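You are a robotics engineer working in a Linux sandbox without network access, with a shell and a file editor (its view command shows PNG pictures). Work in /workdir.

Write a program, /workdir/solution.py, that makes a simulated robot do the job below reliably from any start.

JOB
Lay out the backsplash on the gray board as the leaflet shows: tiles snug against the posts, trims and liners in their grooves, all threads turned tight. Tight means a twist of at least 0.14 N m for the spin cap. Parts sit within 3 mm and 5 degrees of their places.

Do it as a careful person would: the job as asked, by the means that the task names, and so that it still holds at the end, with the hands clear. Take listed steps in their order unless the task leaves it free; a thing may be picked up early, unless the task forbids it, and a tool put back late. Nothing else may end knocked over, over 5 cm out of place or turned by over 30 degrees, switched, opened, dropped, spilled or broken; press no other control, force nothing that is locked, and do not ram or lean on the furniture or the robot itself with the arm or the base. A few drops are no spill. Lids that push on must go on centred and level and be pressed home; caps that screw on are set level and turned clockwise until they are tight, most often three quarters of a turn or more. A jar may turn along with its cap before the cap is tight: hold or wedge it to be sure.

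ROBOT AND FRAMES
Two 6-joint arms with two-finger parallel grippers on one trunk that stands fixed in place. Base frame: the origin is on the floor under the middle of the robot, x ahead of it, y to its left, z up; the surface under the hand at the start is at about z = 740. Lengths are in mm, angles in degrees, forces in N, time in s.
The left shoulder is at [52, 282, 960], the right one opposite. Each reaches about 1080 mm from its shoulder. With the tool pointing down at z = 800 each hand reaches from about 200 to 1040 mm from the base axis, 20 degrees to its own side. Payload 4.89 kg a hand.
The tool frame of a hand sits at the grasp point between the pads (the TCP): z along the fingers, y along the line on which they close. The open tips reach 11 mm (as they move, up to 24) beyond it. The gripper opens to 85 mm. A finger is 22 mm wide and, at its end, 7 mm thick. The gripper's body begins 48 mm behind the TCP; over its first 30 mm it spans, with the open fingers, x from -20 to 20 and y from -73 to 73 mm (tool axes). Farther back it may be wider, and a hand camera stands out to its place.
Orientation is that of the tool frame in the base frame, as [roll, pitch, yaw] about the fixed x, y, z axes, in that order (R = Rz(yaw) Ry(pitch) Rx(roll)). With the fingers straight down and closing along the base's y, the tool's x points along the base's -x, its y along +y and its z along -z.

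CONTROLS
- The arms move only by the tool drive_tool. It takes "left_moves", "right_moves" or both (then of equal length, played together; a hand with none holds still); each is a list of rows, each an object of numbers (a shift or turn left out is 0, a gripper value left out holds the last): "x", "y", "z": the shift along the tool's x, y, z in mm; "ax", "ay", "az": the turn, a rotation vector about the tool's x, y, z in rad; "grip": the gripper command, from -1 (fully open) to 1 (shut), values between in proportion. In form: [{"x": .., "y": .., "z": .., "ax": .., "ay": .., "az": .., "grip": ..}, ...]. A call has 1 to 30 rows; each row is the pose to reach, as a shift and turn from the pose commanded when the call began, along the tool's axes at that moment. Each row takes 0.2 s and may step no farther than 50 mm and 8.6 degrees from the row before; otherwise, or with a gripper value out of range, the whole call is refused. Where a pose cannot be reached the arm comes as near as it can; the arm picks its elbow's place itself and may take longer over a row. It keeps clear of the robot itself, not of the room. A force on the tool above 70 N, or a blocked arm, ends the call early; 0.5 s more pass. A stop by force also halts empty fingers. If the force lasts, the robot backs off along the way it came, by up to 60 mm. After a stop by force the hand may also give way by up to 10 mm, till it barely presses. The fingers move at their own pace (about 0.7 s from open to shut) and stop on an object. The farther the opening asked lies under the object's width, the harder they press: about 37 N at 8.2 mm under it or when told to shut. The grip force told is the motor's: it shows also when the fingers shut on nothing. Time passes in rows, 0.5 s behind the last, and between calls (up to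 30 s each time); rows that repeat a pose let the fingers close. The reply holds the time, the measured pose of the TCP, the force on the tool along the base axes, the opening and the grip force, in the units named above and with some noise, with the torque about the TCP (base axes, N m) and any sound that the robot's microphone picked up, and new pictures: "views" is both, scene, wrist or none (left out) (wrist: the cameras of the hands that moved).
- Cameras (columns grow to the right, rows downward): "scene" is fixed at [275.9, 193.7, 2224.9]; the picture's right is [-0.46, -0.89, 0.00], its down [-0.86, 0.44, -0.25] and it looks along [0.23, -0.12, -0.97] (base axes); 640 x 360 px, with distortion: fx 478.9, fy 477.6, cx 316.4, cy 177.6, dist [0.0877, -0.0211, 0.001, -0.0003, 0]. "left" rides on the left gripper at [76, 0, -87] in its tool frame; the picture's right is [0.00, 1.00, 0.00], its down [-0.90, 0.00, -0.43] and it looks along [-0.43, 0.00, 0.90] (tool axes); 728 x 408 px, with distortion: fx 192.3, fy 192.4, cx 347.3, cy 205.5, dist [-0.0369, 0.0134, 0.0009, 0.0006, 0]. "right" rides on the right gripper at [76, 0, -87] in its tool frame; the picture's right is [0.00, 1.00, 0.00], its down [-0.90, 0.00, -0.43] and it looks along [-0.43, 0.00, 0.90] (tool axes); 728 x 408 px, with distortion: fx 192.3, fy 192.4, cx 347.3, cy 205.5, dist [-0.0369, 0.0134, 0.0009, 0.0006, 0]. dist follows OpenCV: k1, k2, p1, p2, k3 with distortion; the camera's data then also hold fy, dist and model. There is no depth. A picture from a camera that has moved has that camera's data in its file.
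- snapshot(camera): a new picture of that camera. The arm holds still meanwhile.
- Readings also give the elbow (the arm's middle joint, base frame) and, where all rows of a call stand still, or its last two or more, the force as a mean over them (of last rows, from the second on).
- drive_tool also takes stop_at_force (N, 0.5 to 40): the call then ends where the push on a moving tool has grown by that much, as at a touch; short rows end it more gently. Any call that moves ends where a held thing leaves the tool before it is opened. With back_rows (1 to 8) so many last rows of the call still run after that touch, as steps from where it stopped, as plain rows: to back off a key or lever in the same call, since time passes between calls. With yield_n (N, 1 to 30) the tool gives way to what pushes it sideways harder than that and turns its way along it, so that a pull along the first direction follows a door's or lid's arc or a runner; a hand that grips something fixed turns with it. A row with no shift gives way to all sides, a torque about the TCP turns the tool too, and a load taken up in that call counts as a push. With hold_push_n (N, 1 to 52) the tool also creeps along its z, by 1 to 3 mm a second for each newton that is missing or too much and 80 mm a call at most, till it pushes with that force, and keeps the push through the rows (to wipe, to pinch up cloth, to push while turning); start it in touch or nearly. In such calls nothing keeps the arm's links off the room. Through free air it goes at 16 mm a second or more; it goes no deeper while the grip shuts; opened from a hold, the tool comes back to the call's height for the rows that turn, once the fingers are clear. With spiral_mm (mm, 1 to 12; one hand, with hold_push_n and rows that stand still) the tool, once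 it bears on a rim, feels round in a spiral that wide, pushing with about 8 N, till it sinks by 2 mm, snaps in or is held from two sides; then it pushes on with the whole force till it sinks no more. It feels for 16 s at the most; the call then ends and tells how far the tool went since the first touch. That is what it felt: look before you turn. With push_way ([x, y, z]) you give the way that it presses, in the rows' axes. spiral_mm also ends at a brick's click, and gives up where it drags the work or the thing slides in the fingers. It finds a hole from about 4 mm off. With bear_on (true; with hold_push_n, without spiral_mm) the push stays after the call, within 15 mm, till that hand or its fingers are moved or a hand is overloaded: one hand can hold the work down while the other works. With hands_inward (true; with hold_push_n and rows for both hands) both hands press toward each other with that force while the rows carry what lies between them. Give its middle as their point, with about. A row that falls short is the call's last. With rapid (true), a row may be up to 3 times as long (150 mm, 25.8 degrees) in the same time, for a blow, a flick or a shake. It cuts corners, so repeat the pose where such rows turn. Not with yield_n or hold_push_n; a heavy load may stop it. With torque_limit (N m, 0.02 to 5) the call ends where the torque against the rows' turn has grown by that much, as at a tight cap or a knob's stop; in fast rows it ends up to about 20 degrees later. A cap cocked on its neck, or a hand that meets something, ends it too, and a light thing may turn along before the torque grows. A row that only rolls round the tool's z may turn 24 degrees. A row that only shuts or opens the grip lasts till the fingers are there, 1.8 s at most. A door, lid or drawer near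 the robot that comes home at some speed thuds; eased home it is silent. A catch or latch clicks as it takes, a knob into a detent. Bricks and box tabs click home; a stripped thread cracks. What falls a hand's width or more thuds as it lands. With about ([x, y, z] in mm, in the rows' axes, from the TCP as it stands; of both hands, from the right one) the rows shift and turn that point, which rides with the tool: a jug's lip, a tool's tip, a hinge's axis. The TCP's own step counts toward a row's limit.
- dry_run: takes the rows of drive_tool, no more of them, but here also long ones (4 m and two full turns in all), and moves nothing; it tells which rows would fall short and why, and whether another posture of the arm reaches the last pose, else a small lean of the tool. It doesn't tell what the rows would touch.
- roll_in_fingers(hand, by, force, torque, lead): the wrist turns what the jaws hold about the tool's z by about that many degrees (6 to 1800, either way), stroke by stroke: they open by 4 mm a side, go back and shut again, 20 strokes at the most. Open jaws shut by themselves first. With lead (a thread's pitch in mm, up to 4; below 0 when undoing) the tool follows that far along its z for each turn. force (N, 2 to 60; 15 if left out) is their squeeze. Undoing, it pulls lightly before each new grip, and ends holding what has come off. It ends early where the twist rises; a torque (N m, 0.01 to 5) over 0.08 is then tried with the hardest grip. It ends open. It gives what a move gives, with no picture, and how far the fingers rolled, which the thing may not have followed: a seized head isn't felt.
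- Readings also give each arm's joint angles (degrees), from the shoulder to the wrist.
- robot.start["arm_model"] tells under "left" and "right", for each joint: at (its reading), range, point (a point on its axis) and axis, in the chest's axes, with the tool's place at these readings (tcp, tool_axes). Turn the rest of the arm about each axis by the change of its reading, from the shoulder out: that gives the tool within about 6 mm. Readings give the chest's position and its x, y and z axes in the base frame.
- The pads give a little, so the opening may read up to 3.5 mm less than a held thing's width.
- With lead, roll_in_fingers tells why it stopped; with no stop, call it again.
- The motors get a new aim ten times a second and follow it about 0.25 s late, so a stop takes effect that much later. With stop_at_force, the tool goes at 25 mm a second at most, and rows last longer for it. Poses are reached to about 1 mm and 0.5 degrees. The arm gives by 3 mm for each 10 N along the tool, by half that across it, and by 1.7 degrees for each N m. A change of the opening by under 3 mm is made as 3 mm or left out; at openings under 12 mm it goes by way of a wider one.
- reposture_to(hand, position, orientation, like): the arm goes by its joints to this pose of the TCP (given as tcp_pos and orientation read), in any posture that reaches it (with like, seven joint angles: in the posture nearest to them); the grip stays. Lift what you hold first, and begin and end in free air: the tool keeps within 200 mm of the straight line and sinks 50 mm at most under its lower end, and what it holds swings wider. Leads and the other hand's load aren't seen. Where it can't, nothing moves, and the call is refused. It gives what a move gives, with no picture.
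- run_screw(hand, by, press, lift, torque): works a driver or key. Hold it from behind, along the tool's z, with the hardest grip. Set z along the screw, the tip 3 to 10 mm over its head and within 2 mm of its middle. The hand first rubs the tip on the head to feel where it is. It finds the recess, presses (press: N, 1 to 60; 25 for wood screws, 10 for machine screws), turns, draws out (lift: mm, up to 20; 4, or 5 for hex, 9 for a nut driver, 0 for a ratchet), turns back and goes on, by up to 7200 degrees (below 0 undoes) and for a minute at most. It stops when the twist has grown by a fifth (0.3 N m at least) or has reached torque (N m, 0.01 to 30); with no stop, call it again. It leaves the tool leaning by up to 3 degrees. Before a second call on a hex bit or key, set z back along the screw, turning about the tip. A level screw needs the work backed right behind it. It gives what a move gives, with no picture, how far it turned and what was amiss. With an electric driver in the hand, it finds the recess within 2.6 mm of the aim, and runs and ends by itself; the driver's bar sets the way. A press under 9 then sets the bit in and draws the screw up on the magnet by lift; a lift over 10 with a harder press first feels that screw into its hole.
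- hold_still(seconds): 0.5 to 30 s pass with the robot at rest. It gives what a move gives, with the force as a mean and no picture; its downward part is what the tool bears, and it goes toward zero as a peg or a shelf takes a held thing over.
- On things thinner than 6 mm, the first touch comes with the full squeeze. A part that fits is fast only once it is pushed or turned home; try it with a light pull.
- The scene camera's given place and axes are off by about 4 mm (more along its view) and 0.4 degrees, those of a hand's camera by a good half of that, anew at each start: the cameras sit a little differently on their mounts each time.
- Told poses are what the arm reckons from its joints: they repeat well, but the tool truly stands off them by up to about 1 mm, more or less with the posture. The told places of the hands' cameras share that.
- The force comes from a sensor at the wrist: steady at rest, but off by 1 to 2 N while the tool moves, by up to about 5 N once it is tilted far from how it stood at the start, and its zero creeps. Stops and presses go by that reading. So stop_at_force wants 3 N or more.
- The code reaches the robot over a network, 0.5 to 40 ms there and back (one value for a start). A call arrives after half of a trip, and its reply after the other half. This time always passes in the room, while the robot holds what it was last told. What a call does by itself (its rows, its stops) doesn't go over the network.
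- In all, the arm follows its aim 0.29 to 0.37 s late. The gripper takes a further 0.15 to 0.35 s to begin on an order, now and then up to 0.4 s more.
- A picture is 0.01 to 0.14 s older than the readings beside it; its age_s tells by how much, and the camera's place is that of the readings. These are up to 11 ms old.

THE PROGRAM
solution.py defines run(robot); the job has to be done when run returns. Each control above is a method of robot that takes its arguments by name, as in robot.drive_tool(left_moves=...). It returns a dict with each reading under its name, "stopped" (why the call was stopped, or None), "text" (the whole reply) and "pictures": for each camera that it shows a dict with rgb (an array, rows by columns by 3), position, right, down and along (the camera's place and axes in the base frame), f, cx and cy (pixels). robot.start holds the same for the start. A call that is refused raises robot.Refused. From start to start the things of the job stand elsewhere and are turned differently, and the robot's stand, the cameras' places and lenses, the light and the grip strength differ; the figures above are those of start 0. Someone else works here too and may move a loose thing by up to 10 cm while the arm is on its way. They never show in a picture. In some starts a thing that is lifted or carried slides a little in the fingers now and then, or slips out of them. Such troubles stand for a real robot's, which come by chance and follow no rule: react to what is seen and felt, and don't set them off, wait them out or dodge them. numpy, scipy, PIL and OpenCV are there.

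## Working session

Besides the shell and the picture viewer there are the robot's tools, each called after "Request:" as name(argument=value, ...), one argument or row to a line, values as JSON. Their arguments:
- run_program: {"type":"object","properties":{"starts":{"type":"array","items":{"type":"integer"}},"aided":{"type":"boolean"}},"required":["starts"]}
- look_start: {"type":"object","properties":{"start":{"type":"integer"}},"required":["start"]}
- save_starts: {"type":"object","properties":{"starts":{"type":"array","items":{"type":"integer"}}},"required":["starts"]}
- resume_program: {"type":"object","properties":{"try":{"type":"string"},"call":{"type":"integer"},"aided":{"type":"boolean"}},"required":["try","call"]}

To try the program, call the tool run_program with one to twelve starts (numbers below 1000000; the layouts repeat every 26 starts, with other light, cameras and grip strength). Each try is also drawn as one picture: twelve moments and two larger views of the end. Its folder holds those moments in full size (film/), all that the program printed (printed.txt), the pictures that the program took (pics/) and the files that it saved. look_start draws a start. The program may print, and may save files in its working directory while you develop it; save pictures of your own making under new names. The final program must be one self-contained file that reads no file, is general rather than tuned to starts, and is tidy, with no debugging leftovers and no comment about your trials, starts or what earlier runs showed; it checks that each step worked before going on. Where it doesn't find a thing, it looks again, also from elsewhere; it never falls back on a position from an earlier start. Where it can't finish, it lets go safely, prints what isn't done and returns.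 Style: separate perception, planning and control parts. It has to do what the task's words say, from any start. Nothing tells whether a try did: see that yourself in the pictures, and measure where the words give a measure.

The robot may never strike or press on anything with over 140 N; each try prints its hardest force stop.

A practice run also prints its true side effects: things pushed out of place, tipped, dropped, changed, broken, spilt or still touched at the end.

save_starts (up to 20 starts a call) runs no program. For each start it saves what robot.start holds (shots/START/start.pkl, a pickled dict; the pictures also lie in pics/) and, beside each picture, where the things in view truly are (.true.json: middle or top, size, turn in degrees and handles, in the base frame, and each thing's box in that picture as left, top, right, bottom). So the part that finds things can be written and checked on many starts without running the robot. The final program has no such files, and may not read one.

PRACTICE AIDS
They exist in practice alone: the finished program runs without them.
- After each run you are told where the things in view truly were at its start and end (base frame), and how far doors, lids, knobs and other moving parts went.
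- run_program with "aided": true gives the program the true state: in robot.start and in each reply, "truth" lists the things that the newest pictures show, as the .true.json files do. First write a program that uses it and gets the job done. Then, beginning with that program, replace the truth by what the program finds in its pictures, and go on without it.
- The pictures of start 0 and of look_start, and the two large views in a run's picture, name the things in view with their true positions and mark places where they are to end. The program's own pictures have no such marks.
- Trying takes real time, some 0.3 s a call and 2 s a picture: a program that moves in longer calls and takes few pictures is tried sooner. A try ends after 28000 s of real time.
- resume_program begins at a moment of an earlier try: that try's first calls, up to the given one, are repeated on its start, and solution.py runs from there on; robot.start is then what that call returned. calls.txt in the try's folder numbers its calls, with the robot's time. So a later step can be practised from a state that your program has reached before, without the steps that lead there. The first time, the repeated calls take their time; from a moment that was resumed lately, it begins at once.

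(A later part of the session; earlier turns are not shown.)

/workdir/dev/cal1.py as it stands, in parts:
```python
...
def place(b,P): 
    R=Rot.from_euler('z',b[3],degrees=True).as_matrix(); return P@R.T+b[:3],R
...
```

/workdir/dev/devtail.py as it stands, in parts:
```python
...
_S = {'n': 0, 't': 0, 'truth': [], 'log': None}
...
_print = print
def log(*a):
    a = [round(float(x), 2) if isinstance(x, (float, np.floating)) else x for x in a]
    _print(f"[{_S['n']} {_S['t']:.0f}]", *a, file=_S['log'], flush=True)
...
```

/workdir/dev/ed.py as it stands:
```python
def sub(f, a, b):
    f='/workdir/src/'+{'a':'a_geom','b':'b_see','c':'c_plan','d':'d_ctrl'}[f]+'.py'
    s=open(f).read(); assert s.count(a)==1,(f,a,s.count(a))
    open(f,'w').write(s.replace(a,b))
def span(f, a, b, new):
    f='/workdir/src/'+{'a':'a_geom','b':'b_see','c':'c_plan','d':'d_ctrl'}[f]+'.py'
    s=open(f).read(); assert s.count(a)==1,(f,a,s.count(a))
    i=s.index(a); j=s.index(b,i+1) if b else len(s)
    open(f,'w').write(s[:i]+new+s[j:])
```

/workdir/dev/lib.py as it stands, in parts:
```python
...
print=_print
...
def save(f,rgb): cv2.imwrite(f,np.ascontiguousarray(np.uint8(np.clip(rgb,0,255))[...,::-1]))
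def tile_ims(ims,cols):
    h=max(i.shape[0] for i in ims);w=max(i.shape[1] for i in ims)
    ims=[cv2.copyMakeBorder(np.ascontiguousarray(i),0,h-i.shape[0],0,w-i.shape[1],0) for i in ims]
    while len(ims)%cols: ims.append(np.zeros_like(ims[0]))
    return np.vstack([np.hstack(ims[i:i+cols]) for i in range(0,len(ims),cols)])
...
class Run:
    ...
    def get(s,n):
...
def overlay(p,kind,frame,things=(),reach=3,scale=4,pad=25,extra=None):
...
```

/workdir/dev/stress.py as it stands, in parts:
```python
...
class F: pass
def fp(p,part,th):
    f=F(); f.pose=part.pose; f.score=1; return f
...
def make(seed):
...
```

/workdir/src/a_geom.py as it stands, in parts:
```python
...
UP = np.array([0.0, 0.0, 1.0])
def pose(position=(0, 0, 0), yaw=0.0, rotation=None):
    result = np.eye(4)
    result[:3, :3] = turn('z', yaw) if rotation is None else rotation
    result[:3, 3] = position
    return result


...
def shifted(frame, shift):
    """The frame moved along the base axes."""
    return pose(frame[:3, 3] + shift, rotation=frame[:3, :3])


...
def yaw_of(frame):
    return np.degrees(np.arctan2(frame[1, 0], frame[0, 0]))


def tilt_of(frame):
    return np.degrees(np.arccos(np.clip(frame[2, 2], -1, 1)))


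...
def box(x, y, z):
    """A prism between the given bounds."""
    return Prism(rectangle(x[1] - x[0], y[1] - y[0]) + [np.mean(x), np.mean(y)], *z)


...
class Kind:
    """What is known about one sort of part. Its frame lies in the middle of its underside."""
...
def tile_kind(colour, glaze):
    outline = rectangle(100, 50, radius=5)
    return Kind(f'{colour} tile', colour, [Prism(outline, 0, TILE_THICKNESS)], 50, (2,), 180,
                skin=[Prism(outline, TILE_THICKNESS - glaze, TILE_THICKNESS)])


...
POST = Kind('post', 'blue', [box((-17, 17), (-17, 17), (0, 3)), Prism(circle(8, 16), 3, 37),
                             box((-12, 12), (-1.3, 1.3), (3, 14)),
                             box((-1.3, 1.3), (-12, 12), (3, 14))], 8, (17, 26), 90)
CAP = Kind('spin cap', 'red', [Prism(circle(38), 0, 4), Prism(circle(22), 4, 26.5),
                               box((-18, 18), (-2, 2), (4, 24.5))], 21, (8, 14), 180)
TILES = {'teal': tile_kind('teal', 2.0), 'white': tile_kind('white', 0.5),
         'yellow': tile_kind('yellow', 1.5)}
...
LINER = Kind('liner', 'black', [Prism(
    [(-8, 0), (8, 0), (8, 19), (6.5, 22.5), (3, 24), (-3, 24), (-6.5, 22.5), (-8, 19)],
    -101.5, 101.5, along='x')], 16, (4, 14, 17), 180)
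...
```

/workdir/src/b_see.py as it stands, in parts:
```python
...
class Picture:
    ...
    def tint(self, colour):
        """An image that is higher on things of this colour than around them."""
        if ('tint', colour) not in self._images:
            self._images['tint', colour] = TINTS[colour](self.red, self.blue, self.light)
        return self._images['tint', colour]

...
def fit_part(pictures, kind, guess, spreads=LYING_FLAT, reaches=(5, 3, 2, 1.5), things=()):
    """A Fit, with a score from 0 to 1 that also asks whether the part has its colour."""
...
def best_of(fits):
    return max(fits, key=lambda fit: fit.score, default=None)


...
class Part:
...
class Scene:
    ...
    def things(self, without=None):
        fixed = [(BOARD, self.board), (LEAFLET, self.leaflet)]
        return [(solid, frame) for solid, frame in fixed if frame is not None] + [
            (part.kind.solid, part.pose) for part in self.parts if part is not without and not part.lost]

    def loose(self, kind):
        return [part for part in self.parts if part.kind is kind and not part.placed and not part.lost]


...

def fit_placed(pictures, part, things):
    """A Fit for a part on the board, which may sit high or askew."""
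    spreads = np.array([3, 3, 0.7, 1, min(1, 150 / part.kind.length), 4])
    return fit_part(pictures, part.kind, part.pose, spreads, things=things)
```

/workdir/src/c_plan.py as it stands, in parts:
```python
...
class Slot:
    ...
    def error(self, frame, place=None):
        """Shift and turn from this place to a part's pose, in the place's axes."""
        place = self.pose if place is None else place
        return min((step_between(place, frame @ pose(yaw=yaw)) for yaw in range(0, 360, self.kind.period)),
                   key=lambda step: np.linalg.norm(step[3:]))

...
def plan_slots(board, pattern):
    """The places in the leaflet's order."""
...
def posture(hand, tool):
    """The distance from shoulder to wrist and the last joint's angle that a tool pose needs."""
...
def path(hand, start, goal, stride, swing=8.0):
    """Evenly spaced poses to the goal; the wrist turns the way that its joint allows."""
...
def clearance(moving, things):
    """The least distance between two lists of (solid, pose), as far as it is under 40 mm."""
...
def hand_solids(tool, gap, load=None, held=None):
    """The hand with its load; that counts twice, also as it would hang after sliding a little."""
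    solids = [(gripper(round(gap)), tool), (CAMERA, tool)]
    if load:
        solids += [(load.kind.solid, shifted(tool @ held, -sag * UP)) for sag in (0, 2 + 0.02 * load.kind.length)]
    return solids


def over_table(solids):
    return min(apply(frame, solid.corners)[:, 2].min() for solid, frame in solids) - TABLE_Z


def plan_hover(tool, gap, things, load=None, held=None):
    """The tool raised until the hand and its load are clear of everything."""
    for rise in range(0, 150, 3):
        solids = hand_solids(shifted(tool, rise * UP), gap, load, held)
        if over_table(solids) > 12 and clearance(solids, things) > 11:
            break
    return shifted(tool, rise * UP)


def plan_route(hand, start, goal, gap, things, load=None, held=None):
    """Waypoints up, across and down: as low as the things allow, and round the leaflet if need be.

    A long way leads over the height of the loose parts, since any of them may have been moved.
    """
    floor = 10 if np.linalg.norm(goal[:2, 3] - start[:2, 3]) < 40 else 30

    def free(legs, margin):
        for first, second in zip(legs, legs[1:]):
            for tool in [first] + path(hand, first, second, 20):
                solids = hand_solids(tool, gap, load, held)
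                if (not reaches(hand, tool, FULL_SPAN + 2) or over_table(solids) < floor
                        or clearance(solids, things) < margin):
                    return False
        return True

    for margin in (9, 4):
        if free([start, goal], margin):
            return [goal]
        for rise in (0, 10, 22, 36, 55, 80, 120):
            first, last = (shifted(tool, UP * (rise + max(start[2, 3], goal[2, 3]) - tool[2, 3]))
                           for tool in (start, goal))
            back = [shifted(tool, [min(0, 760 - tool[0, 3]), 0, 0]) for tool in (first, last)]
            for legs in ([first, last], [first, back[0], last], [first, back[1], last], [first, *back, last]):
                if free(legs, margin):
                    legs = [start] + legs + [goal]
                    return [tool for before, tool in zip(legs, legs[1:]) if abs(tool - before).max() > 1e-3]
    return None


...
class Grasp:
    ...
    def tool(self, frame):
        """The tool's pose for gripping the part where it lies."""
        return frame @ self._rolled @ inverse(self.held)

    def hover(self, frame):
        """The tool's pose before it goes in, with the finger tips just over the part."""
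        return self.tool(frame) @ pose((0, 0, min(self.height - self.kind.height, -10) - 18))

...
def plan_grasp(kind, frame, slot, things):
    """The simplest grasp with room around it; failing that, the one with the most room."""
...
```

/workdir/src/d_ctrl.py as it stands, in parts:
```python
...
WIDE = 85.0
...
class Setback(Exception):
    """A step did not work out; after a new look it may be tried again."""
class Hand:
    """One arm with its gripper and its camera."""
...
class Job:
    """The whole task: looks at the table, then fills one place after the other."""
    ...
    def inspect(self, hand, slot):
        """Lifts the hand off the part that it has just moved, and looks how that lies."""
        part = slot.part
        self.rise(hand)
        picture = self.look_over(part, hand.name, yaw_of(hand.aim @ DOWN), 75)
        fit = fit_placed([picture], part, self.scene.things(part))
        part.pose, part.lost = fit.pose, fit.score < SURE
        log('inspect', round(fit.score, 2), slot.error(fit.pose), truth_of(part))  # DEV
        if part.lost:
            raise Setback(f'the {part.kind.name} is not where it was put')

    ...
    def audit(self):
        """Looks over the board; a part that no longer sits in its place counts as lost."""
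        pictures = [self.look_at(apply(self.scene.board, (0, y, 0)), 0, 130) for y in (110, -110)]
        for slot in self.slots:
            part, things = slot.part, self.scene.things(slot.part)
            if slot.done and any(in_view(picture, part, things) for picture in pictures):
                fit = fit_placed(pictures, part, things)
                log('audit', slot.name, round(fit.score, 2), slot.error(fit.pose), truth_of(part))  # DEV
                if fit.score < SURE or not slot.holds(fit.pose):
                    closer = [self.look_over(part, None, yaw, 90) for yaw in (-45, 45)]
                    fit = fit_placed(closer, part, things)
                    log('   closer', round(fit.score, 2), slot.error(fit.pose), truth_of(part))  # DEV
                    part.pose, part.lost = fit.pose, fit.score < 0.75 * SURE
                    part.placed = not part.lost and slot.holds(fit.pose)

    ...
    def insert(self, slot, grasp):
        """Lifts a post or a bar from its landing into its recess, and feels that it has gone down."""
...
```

View /workdir/tmp/a.png

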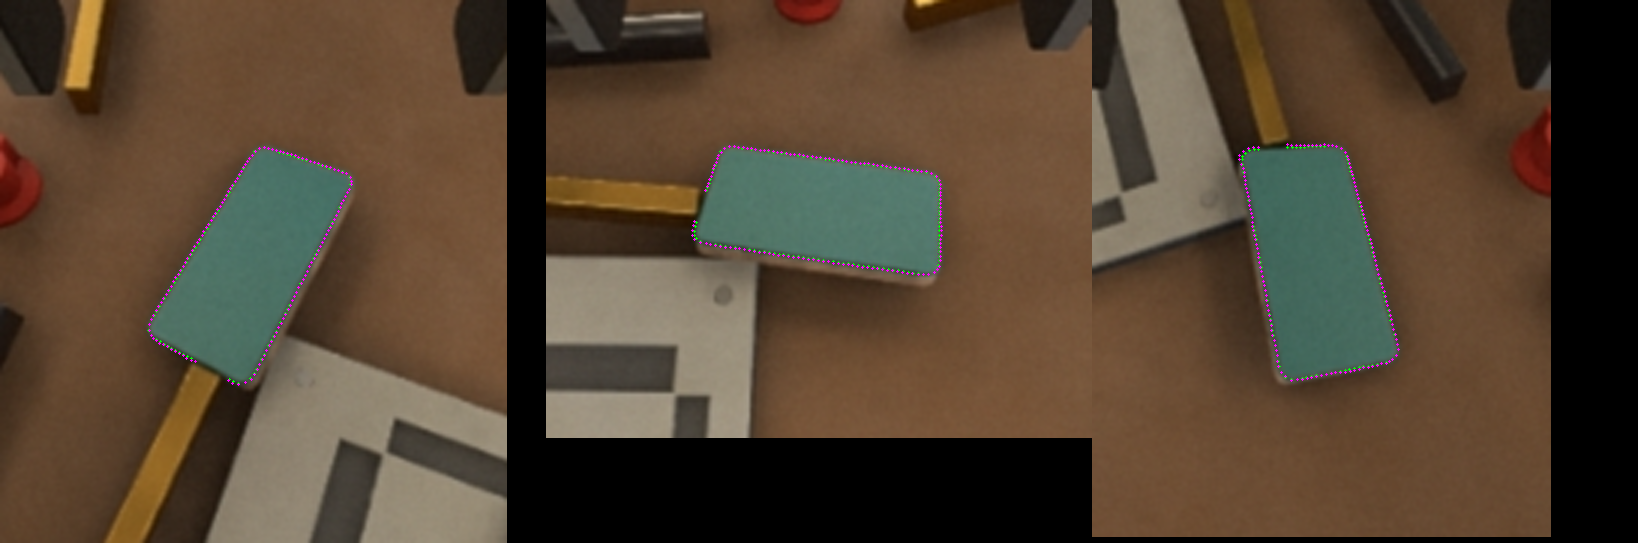

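```bash
cd /workdir && grep -A200 -m1 "== right liner" runs/019_start35/log.txt | grep  "take\|review\|then" | cut -c1-150 | head -24; grep -h "take" runs/01[789]_*/log.txt | awk '{print $(NF>0?0:0)}' | grep -o "lean [0-9]*" | sort | uniq -c | sort -k3 -n | tr '\n' ';'; echo; grep -v "{'Done.': 1}" tmp/s1.txt | cut -c1-200; wc -l tmp/s1.txt; ps -o etime,time -p 5237
```

```text
[906 1464] take liner right [ 910.89 -103.31  740.  ] 93 gap 38 height 4.0 lean 0 T[0.1 0.3 0. ] y0.2 t0
[927 1490] take liner right [811.21 -62.3  752.  ] 90 gap 38 height 16.0 lean 0 T[-0.2  0.3  0. ] y0.2 t0
[969 1555] take liner right [791.14 -61.97 749.  ] 90 gap 38 height 17.0 lean 0 T[ 0.9 -1.   0. ] y0.1 t0
[988 1579] take liner right [811.65 -63.05 752.  ] 90 gap 38 height 16.0 lean 0 T[-0.7  0.1  0. ] y0.2 t0
[1021 1629] take liner right [791.03 -61.95 749.  ] 90 gap 38 height 17.0 lean 0 T[ 1.  -0.1  0. ] y0.1 t0
[1040 1652] take liner right [811.9  -63.38 752.  ] 90 gap 38 height 16.0 lean 0 T[0.1 0.4 0. ] y-0.0 t0
[1078 1710] take liner right [791.11 -63.04 749.  ] 90 gap 38 height 17.0 lean 0 T[ 0.9 -1.   0. ] y-0.1 t0
[1097 1734] take liner right [812.24 -63.49 752.  ] 90 gap 38 height 16.0 lean 0 T[-0.2  0.5  0. ] y0.2 t0
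[1131 1784] take liner right [791.08 -61.41 752.  ] 90 gap 38 height 14.0 lean 0 T[ 0.9 -0.6 -3. ] y-0.1 t0
[1151 1808] take liner right [811.33 -64.01 752.  ] 90 gap 38 height 16.0 lean 0 T[-0.3  0.   0. ] y0.2 t0
   1026 lean 0;      2 lean 1;      1 lean 2;      2 lean 3;      1 lean 4;     12 lean 6;     23 lean 8;      1 lean 10;      7 lean 12;      1 lean 13;      3 lean 14;     12 lean 16;      2 lean 17;      9 lean 24;      1 lean 25;      7 lean 32;      1 lean 40;
66 67s 396 {'left short trim: no free way for the left hand': 24, 'reach 823 73 rise/set_aside': 1, 'reach 829 73 rise/set_aside': 1, 'reach 836 73 rise/set_aside': 48, 'reach 836 73 rise/recover': 48
52 tmp/s1.txt
    ELAPSED     TIME
      41:42 00:30:39
```

```bash
cd /workdir && awk -F'[[ ]' '$2>=925 && $2<=1030' runs/019_start35/log.txt | grep -v "align\|audit.*\(tile\|cap\|trim\|post\)" | cut -c1-170 | head -40;  awk -F'[[ ]' '$2>=1150' runs/019_start35/log.txt | grep "inspect\|==\|audit.*right liner\|closer" | cut -c1-170 | head -50
```

```text
[927 1490] confirm 0.94 [ 0.13 -0.01 -0.13]
[927 1490] take liner right [811.21 -62.3  752.  ] 90 gap 38 height 16.0 lean 0 T[-0.2  0.3  0. ] y0.2 t0
[930 1494] gripped 16.0 [-0.66  0.02 -0.54  0.    0.    0.09] [-0.8 -0.4  1.8]
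[932 1496] fit_held 0.87 63
[932 1496] held [-0.1   0.39 -0.1  -0.02 -0.07 -0.17] T[-0.1 -0.1  0.4] y0.2 t0
[939 1504] lowered [-0.35 -0.15  0.41  0.01 -0.07  0.12] [ 0.3 -0.2  1.2] [-0.02  0.08 -0.03]
[944 1508] inspect 0.96 [ 0.61  0.92  0.07 -0.06  0.16 -0.04] T[ 0.8 -1.  -0.3] y0.1 t0
[953 1526]    closer 0.87 [ 0.26 -0.16 -0.98 -0.52 -0.21  0.14] T[-0.9 -0.3 -0. ] y0.3 t0
[957 1533]    closer 0.74 [-0.38 -0.11  0.15 -0.59  0.62  0.18] T[ 0.   0.2 -0.3] y0.1 t0
[957 1533] audit left liner 0.93 [-2.16  0.62  0.12  0.03 -0.26  0.13] T[-0.3  0.9  0.1] y-0.0 t0
[957 1533] audit right liner 0.5 [ 0.38  2.38  0.02 -0.18  0.4   1.66] T[ 0.8 -1.  -0.3] y0.1 t0
[964 1549]    closer 0.74 [ 1.67  3.18  0.38 -0.14  0.12 -0.22] T[ 0.8 -1.  -0.3] y0.1 t0
[964 1549] == right liner
[969 1555] confirm 0.96 [-0.12 -0.03  0.03]
[969 1555] take liner right [791.14 -61.97 749.  ] 90 gap 38 height 17.0 lean 0 T[ 0.9 -1.   0. ] y0.1 t0
[972 1560] gripped 16.0 [-0.3   0.19  0.06  0.3  -0.2   0.31] [ 1.2 -0.1  1.1]
[980 1570] lowered [-0.12 -0.01 -0.08 -0.1   0.2   0.09] [-2.1 -1.   7.1] [0.13 0.06 0.01]
[983 1574] == right liner
[988 1579] confirm 0.97 [ 0.2   0.12 -0.09]
[988 1579] take liner right [811.65 -63.05 752.  ] 90 gap 38 height 16.0 lean 0 T[-0.7  0.1  0. ] y0.2 t0
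[991 1583] gripped 16.0 [-0.13  0.03  0.55  0.3   0.   -0.01] [ 0.  -0.2  1.4]
[993 1584] fit_held 0.86 63
[993 1584] held [-0.2   0.28 -0.1  -0.01 -0.08 -0.11] T[ 0.2 -0.1  0.4] y0.2 t1
[1000 1592] lowered [-0.2   0.19  0.61  0.11 -0.08  0.16] [ 0.1 -0.1  1.2] [0.15 0.11 0.06]
[1005 1597] inspect 0.92 [ 1.1   0.97 -0.13 -0.14  0.11  0.06] T[ 0.9 -0.4 -0.1] y-0.0 t0
[1010 1608] audit left liner 0.88 [-2.03  0.89  0.07  0.01 -0.24  0.05] T[-0.3  0.9  0.1] y-0.0 t0
[1010 1608] audit right liner 0.5 [ 0.47  2.53  0.01 -0.23  0.51  1.64] T[ 0.9 -0.4 -0.1] y-0.0 t0
[1016 1623]    closer 0.72 [ 1.81  3.32  0.2  -0.22  0.01 -0.12] T[ 0.9 -0.4 -0.1] y-0.0 t0
[1016 1623] == right liner
[1021 1629] confirm 0.97 [-0.03  0.06 -0.1 ]
[1021 1629] take liner right [791.03 -61.95 749.  ] 90 gap 38 height 17.0 lean 0 T[ 1.  -0.1  0. ] y0.1 t0
[1025 1634] gripped 16.0 [-0.15 -0.17  0.85  0.   -0.2  -0.02] [ 0.4 -0.4  4.1]
[1170 1829] inspect 0.96 [ 0.9   1.07 -0.05 -0.04  0.25 -0.01] T[ 1.  -0.3 -0.2] y0.1 t0
[1175 1839] audit right liner 0.52 [ 0.48  2.52 -0.06 -0.11  0.48  1.59] T[ 1.  -0.3 -0.2] y0.1 t0
[1181 1855]    closer 0.74 [ 1.76  3.34  0.27 -0.12  0.16 -0.23] T[ 1.  -0.3 -0.2] y0.1 t0
[1181 1855] == right liner
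[1200 1881] == right liner
[1219 1901] inspect 0.92 [ 0.67  0.59 -0.18 -0.33  0.34  0.17] T[ 0.5 -1.1 -0. ] y-0.1 t0
[1228 1918]    closer 0.88 [-0.13 -0.23  0.4  -1.09  1.26 -0.06] T[-0.2  1.  -0.4] y-0.1 t0
[1228 1918] audit right liner 0.5 [ 1.62  2.69 -0.24 -0.41  0.53  0.87] T[ 0.5 -1.1 -0. ] y-0.1 t0
[1235 1934]    closer 0.75 [ 1.76  2.67  0.23 -0.41  0.28 -0.1 ] T[ 0.5 -1.1 -0. ] y-0.1 t0
[1235 1934] == right liner
[1254 1961] == right liner
[1277 1985] inspect 0.89 [ 0.83  0.84  0.39 -0.33  0.35  0.36] T[ 0.8 -0.2 -0.6] y-0.3 t0
[1282 1995] audit right liner 0.47 [ 1.66  4.28  0.21 -0.48  0.33  0.39] T[ 0.8 -0.2 -0.6] y-0.3 t0
[1288 2010]    closer 0.76 [ 1.9   3.43  0.56 -0.42  0.3   0.04] T[ 0.8 -0.2 -0.6] y-0.3 t0
[1288 2010] == right liner
[1307 2037] == right liner
[1327 2058] inspect 0.94 [ 0.41  1.05  0.31 -0.23  0.47  0.18] T[ 1.  -0.8 -0.5] y-0.1 t0
[1332 2068] audit right liner 0.48 [ 1.61  3.72  0.2  -0.35  0.59  0.75] T[ 1.  -0.8 -0.5] y-0.1 t0
[1338 2084]    closer 0.74 [ 1.52  3.43  0.6  -0.3   0.25  0.06] T[ 1.  -0.8 -0.5] y-0.1 t0
[1338 2084] == right liner
[1358 2111] == right liner
[1382 2138] inspect 0.95 [0.25 1.35 0.03 0.42 0.05 0.01] T[ 1.1 -0.6 -0.2] y0.1 t0
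[1391 2155]    closer 0.66 [ 0.07 -0.07 -1.15 -0.26 -0.28  1.71] T[-0.4 -0.6  0.8] y-0.1 t0
[1391 2155] audit right liner 0.49 [-0.03  2.64  0.13  0.37  0.48  1.8 ] T[ 1.1 -0.6 -0.2] y0.1 t0
[1398 2171]    closer 0.74 [ 1.39  3.64  0.37  0.36  0.16 -0.23] T[ 1.1 -0.6 -0.2] y0.1 t0
[1398 2171] == right liner
[1418 2198] == right liner
[1440 2222] inspect 0.89 [ 0.89  1.02 -0.15 -0.14  0.24  0.31] T[ 0.9 -0.3 -0.1] y-0.3 t0
[1445 2232] audit right liner 0.52 [ 0.36  2.22 -0.18 -0.23  0.65  1.89] T[ 0.9 -0.3 -0.1] y-0.3 t0
```

```bash
cd /workdir && cat > /tmp/q.py <<'EOF'
import sys; sys.path.insert(0,'dev')
from t17 import *
R=Run('019_start35'); ims=[]; ns=[n for n in sorted(R.looks) if 1003<n<1017]; print(ns)
for n in ns:
    p,sc=R.get(n); part=min((q for q in sc.parts if q.kind is LINER),key=lambda q:q.pose[1,3]); th=sc.things(part)
    slot=plan_slots(sc.board,['teal']*8)[-1]
    f=fit_placed([p],part,th); g=fit_part([p],LINER,slot.pose,np.array([1.5,0.5,0.4,0.5,0.1,0.2]),(3,2,1.5),th)
    print(n,p.caller,round(f.score,2),slot.error(f.pose),round(g.score,2),slot.error(g.pose))
    ims.append(overlay(p,LINER,slot.pose,th,scale=2,pad=30)); ims.append(overlay(p,LINER,slot.pose,th,scale=2,pad=30,extra=p.tint('black')*200+50))
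save('tmp/a.png',tile_ims(ims,4))
EOF
python3 /tmp/q.py
```

```text
[1005, 1008, 1010, 1014, 1016]
1005 ['look_at', 'look_over'] 0.92 [ 1.1   0.97 -0.13 -0.14  0.11  0.06] 0.93 [ 0.8   0.89  0.09 -0.29  0.01  0.05]
1008 ['look_at', 'audit'] 0.43 [ 0.16  3.17 -0.15 -0.24  0.25  0.88] 0.55 [-0.24 -0.32  0.17  0.1  -0.01 -0.09]
1010 ['look_at', 'audit'] 0.57 [ 0.51  2.46 -0.11 -0.19  0.18  2.12] 0.94 [ 1.31 -0.07  0.12  0.03 -0.    0.01]
1014 ['look_at', 'look_over'] 0.82 [ 2.    3.29 -0.06 -0.23  0.14 -0.25] 0.98 [ 2.03 -0.26  0.16  0.06 -0.01 -0.13]
1016 ['look_at', 'look_over'] 0.67 [ 0.6   1.89  0.13 -0.19 -0.19 -1.14] 1.0 [ 0.54 -0.12  0.12  0.03  0.01  0.13]
```

View /workdir/tmp/a.png

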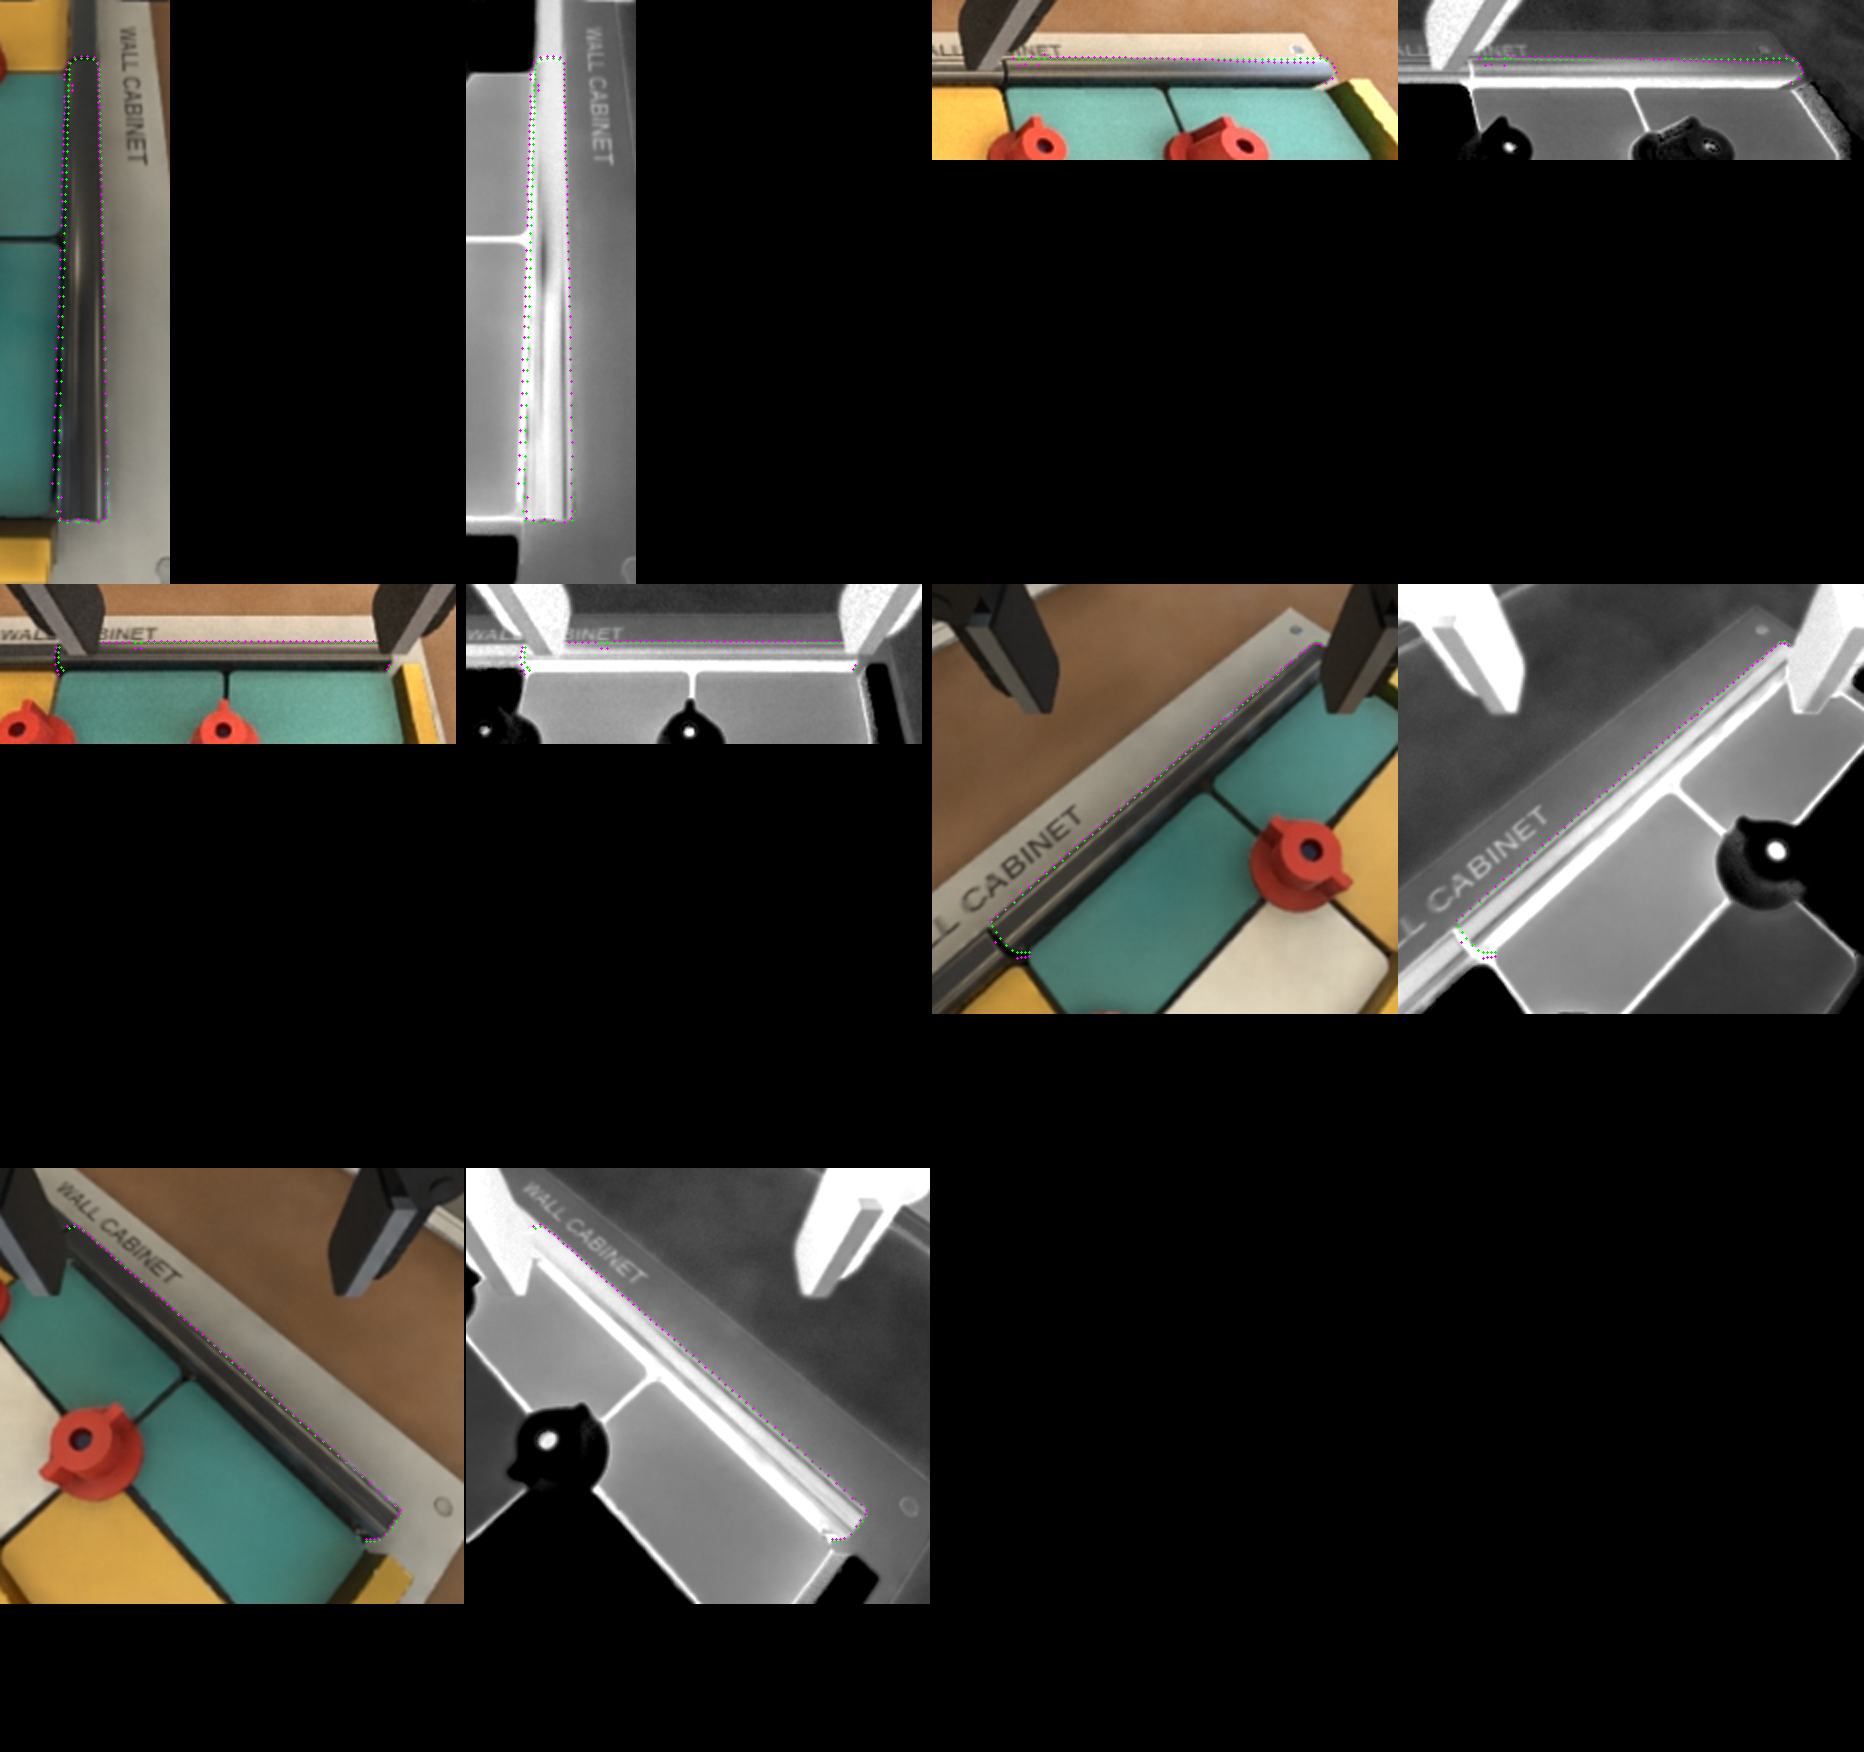

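```bash
cd /workdir && cat > /tmp/e.py <<'EOF'
import sys; sys.path.insert(0,'dev')
from ed import *
span('b',"def fit_placed(",None,'''def fit_placed(pictures, part, place, things):
    """A Fit for a part on the board: it is seated in its place, or else near where it was left."""
    spreads = np.array([3, 3, 0.7, 1, min(1, 150 / part.kind.length), 4])
    seated = pose(place[:3, 3], yaw_of(part.pose if part.kind is CAP else place))
    return best_of([fit_part(pictures, part.kind, seated, spreads / 2, (2.5, 2, 1.5), things),
                    fit_part(pictures, part.kind, part.pose, spreads, things=things)])
''')
sub('d',"fit_placed([picture], part, self","fit_placed([picture], part, slot.pose, self")
sub('d',"fit_placed(pictures, part, things)","fit_placed(pictures, part, slot.pose, things)")
sub('d',"fit_placed(closer, part, things)","fit_placed(closer, part, slot.pose, things)")
sub('a',"50, (2,), 180,","50, (2, 6), 180,")
EOF
python3 /tmp/e.py; sed -i 's/def fp(p,part,th)/def fp(p,part,place,th)/' dev/stress.py; cat > /tmp/q.py <<'EOF'
import sys; sys.path.insert(0,'dev')
from stress import *
job=make(66)
for s in job.slots[:14]:
    p=job.scene.loose(s.kind)[0]; p.pose=s.pose; p.placed=True; s.part=p
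slot=job.slots[14]
for part in job.scene.loose(slot.kind):
    th=job.scene.things(part); g=plan_grasp(part.kind,part.pose,slot,th)
    t=g.tool(part.pose); builtins.print(part.pose[:3,3],yaw_of(part.pose),g.hand,t[:3,3],tilt_of(t),posture(g.hand,t),posture(g.hand,g.hover(part.pose)),job.scene.leaflet[:3,3],yaw_of(job.scene.leaflet))
    builtins.print([(r,round(clearance(hand_solids(shifted(t,r*UP),12,part,g.held),th),1),round(posture(g.hand,shifted(t,r*UP))[0])) for r in range(0,150,15)])
EOF
python3 /tmp/q.py;  grep -v "{'Done.': 1}" tmp/s1.txt | cut -c1-200; wc -l tmp/s1.txt
```

```text
[ 999.94 -225.3   740.  ] 102.55203295130569 right [ 993.33 -226.77  773.08] 167.99999999999997 (np.float64(795.4841644864819), np.float64(80.76406764908964)) (np.float64(790.2403277656581), np.float64(80.69007265599514)) [941.43 214.06 740.02] -3.916304299156676
[(0, np.float64(25.0), 795), (15, np.float64(32.6), 796), (30, np.float64(38.6), 797), (45, 40.0, 798), (60, 40.0, 800), (75, 40.0, 802), (90, 40.0, 804), (105, 40.0, 806), (120, 40.0, 809), (135, 40.0, 812)]
[1047.74  474.46  740.  ] 120.70380618012416 left [1038.07  476.66  775.1 ] 160.09456276554693 (np.float64(800.9044047113032), np.float64(73.4486899773623)) (np.float64(792.5871916791727), np.float64(73.85915455436248)) [941.43 214.06 740.02] -3.916304299156676
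[(0, np.float64(8.6), 801), (15, np.float64(8.5), 801), (30, np.float64(8.5), 802), (45, np.float64(8.4), 803), (60, np.float64(8.4), 804), (75, np.float64(8.4), 806), (90, np.float64(8.3), 808), (105, np.float64(8.3), 810), (120, np.float64(8.3), 812), (135, np.float64(8.2), 815)]
66 67s 396 {'left short trim: no free way for the left hand': 24, 'reach 823 73 rise/set_aside': 1, 'reach 829 73 rise/set_aside': 1, 'reach 836 73 rise/set_aside': 48, 'reach 836 73 rise/recover': 48
53 tmp/s1.txt
```

```bash
cd /workdir && cat > /tmp/e.py <<'EOF'
import sys; sys.path.insert(0,'dev')
from ed import *
span('c',"def plan_hover(","def plan_route",'''def plan_hover(tool, gap, things, load=None, held=None):
    """The tool raised until the hand and its load are clear; beside something tall, less room will do."""
    for margin, rise in itertools.product((11, 5, -20), range(0, 100, 3)):
        solids = hand_solids(shifted(tool, rise * UP), gap, load, held)
        if over_table(solids) > 12 and clearance(solids, things) > margin:
            break
    return shifted(tool, rise * UP)


''')
EOF
python3 /tmp/e.py; wc -l tmp/s1.txt; tail -2 tmp/s1.txt | cut -c1-200; timeout 200 python3 dev/stress.py 66 | cut -c1-600
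cat > dev/hook_drop.py <<'EOF'
# practice only: lets go of the load now and then, to exercise the recovery
_rng = np.random.default_rng(int(abs(robot.start['left_tcp_pos'][0]) * 1000) if 'robot' in globals() else int(time.time()))
_send = Hand.send
_drops = collections.Counter()
def _dropping_send(hand, steps, gap=None, **options):
    part = hand.load
    if part and not options and len(steps) > 4 and _drops[id(part)] < 2:
        rate = 0.012 if part.kind in TILES.values() else 0.03
        k = int(_rng.geometric(rate))
        if k < len(steps) - 2:
            _drops[id(part)] += 1
            rows = [dict(zip(('x', 'y', 'z', 'ax', 'ay', 'az'), np.r_[s[:3], np.radians(s[3:])].tolist())) for s in steps[:k + 3]]
            rows[k - 1]['grip'] = 1 - 2 * (part.kind.grip_width + 4) / WIDE
            hand.readings.update(hand.robot.drive_tool(**{f'{hand.name}_moves': rows}))
            hand.aim = hand.tool
            part.pose = hand.tool @ hand.held
            log('DROP', part.kind.name, part.pose[:3, 3])
            hand.load, part.lost = None, True
            raise Setback('dropped')
    return _send(hand, steps, gap, **options)
Hand.send = _dropping_send
_adv2 = Job.advance
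_tries = collections.Counter()
def _skipping(job, slot):
    _tries[slot.name] += 1
    if _tries[slot.name] > 13 or _tries[slot.name + 'none'] >= 2:
        print('SKIP', slot.name)
        for s in job.slots:
            if s is slot or (slot.kind is POST and s.kind is CAP and s.name.split()[0] == slot.name.split()[0]):
                s.part = Part(s.kind, s.pose); s.part.placed = True; s.kind = Kind('ghost', 'red', [box((0, 1), (0, 1), (0, 1))], 1, (1,), 180)
        return
    try: return _adv2(job, slot)
    except Setback as e:
        if 'was found' in str(e) or 'can be gripped' in str(e): _tries[slot.name + 'none'] += 1
        raise
Job.advance = _skipping
def print(*a):
    log('!!', *a)
    if 'SKIP' in a or 'one' in str(a[0]) and 'dropped' not in str(a[0]) or 'Giving' in str(a[0]): _print(f"[{_S['n']}]", *a)
EOF
```

```text
53 tmp/s1.txt
75 37s 503 {'Done.': 1}
76 41s 510 {'Done.': 1}
66 40s 486 {'Done.': 1}
```

```bash
cd /workdir; ps aux | grep -v grep | grep -E "stress|python" | head; tail -3 tmp/s1.txt; wc -l src/*.py; ls dev; ls runs | tail -5
```

```text
79 40s 508 {'Done.': 1}
80 33s 496 {'Done.': 1}
81 47s 519 {'Done.': 1}
  253 src/a_geom.py
  571 src/b_see.py
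  322 src/c_plan.py
  606 src/d_ctrl.py
 1752 total
base.py
build.py
cal1.py
cal2.py
cam.py
col.py
devtail.py
e1.py
e2.py
e3.py
e4.py
e5.py
ed.py
hook_drop.py
lib.py
lint.py
mont.py
reach.py
rp.py
show.py
stress.py
t1.py
t10.py
t11.py
t12.py
t13.py
t14.py
t15.py
t16.py
t17.py
t18.py
t19.py
t2.py
t3.py
t4.py
t5.py
t6.py
t7.py
t8.py
t9.py
019_start31
019_start32
019_start33
019_start34
019_start35
```

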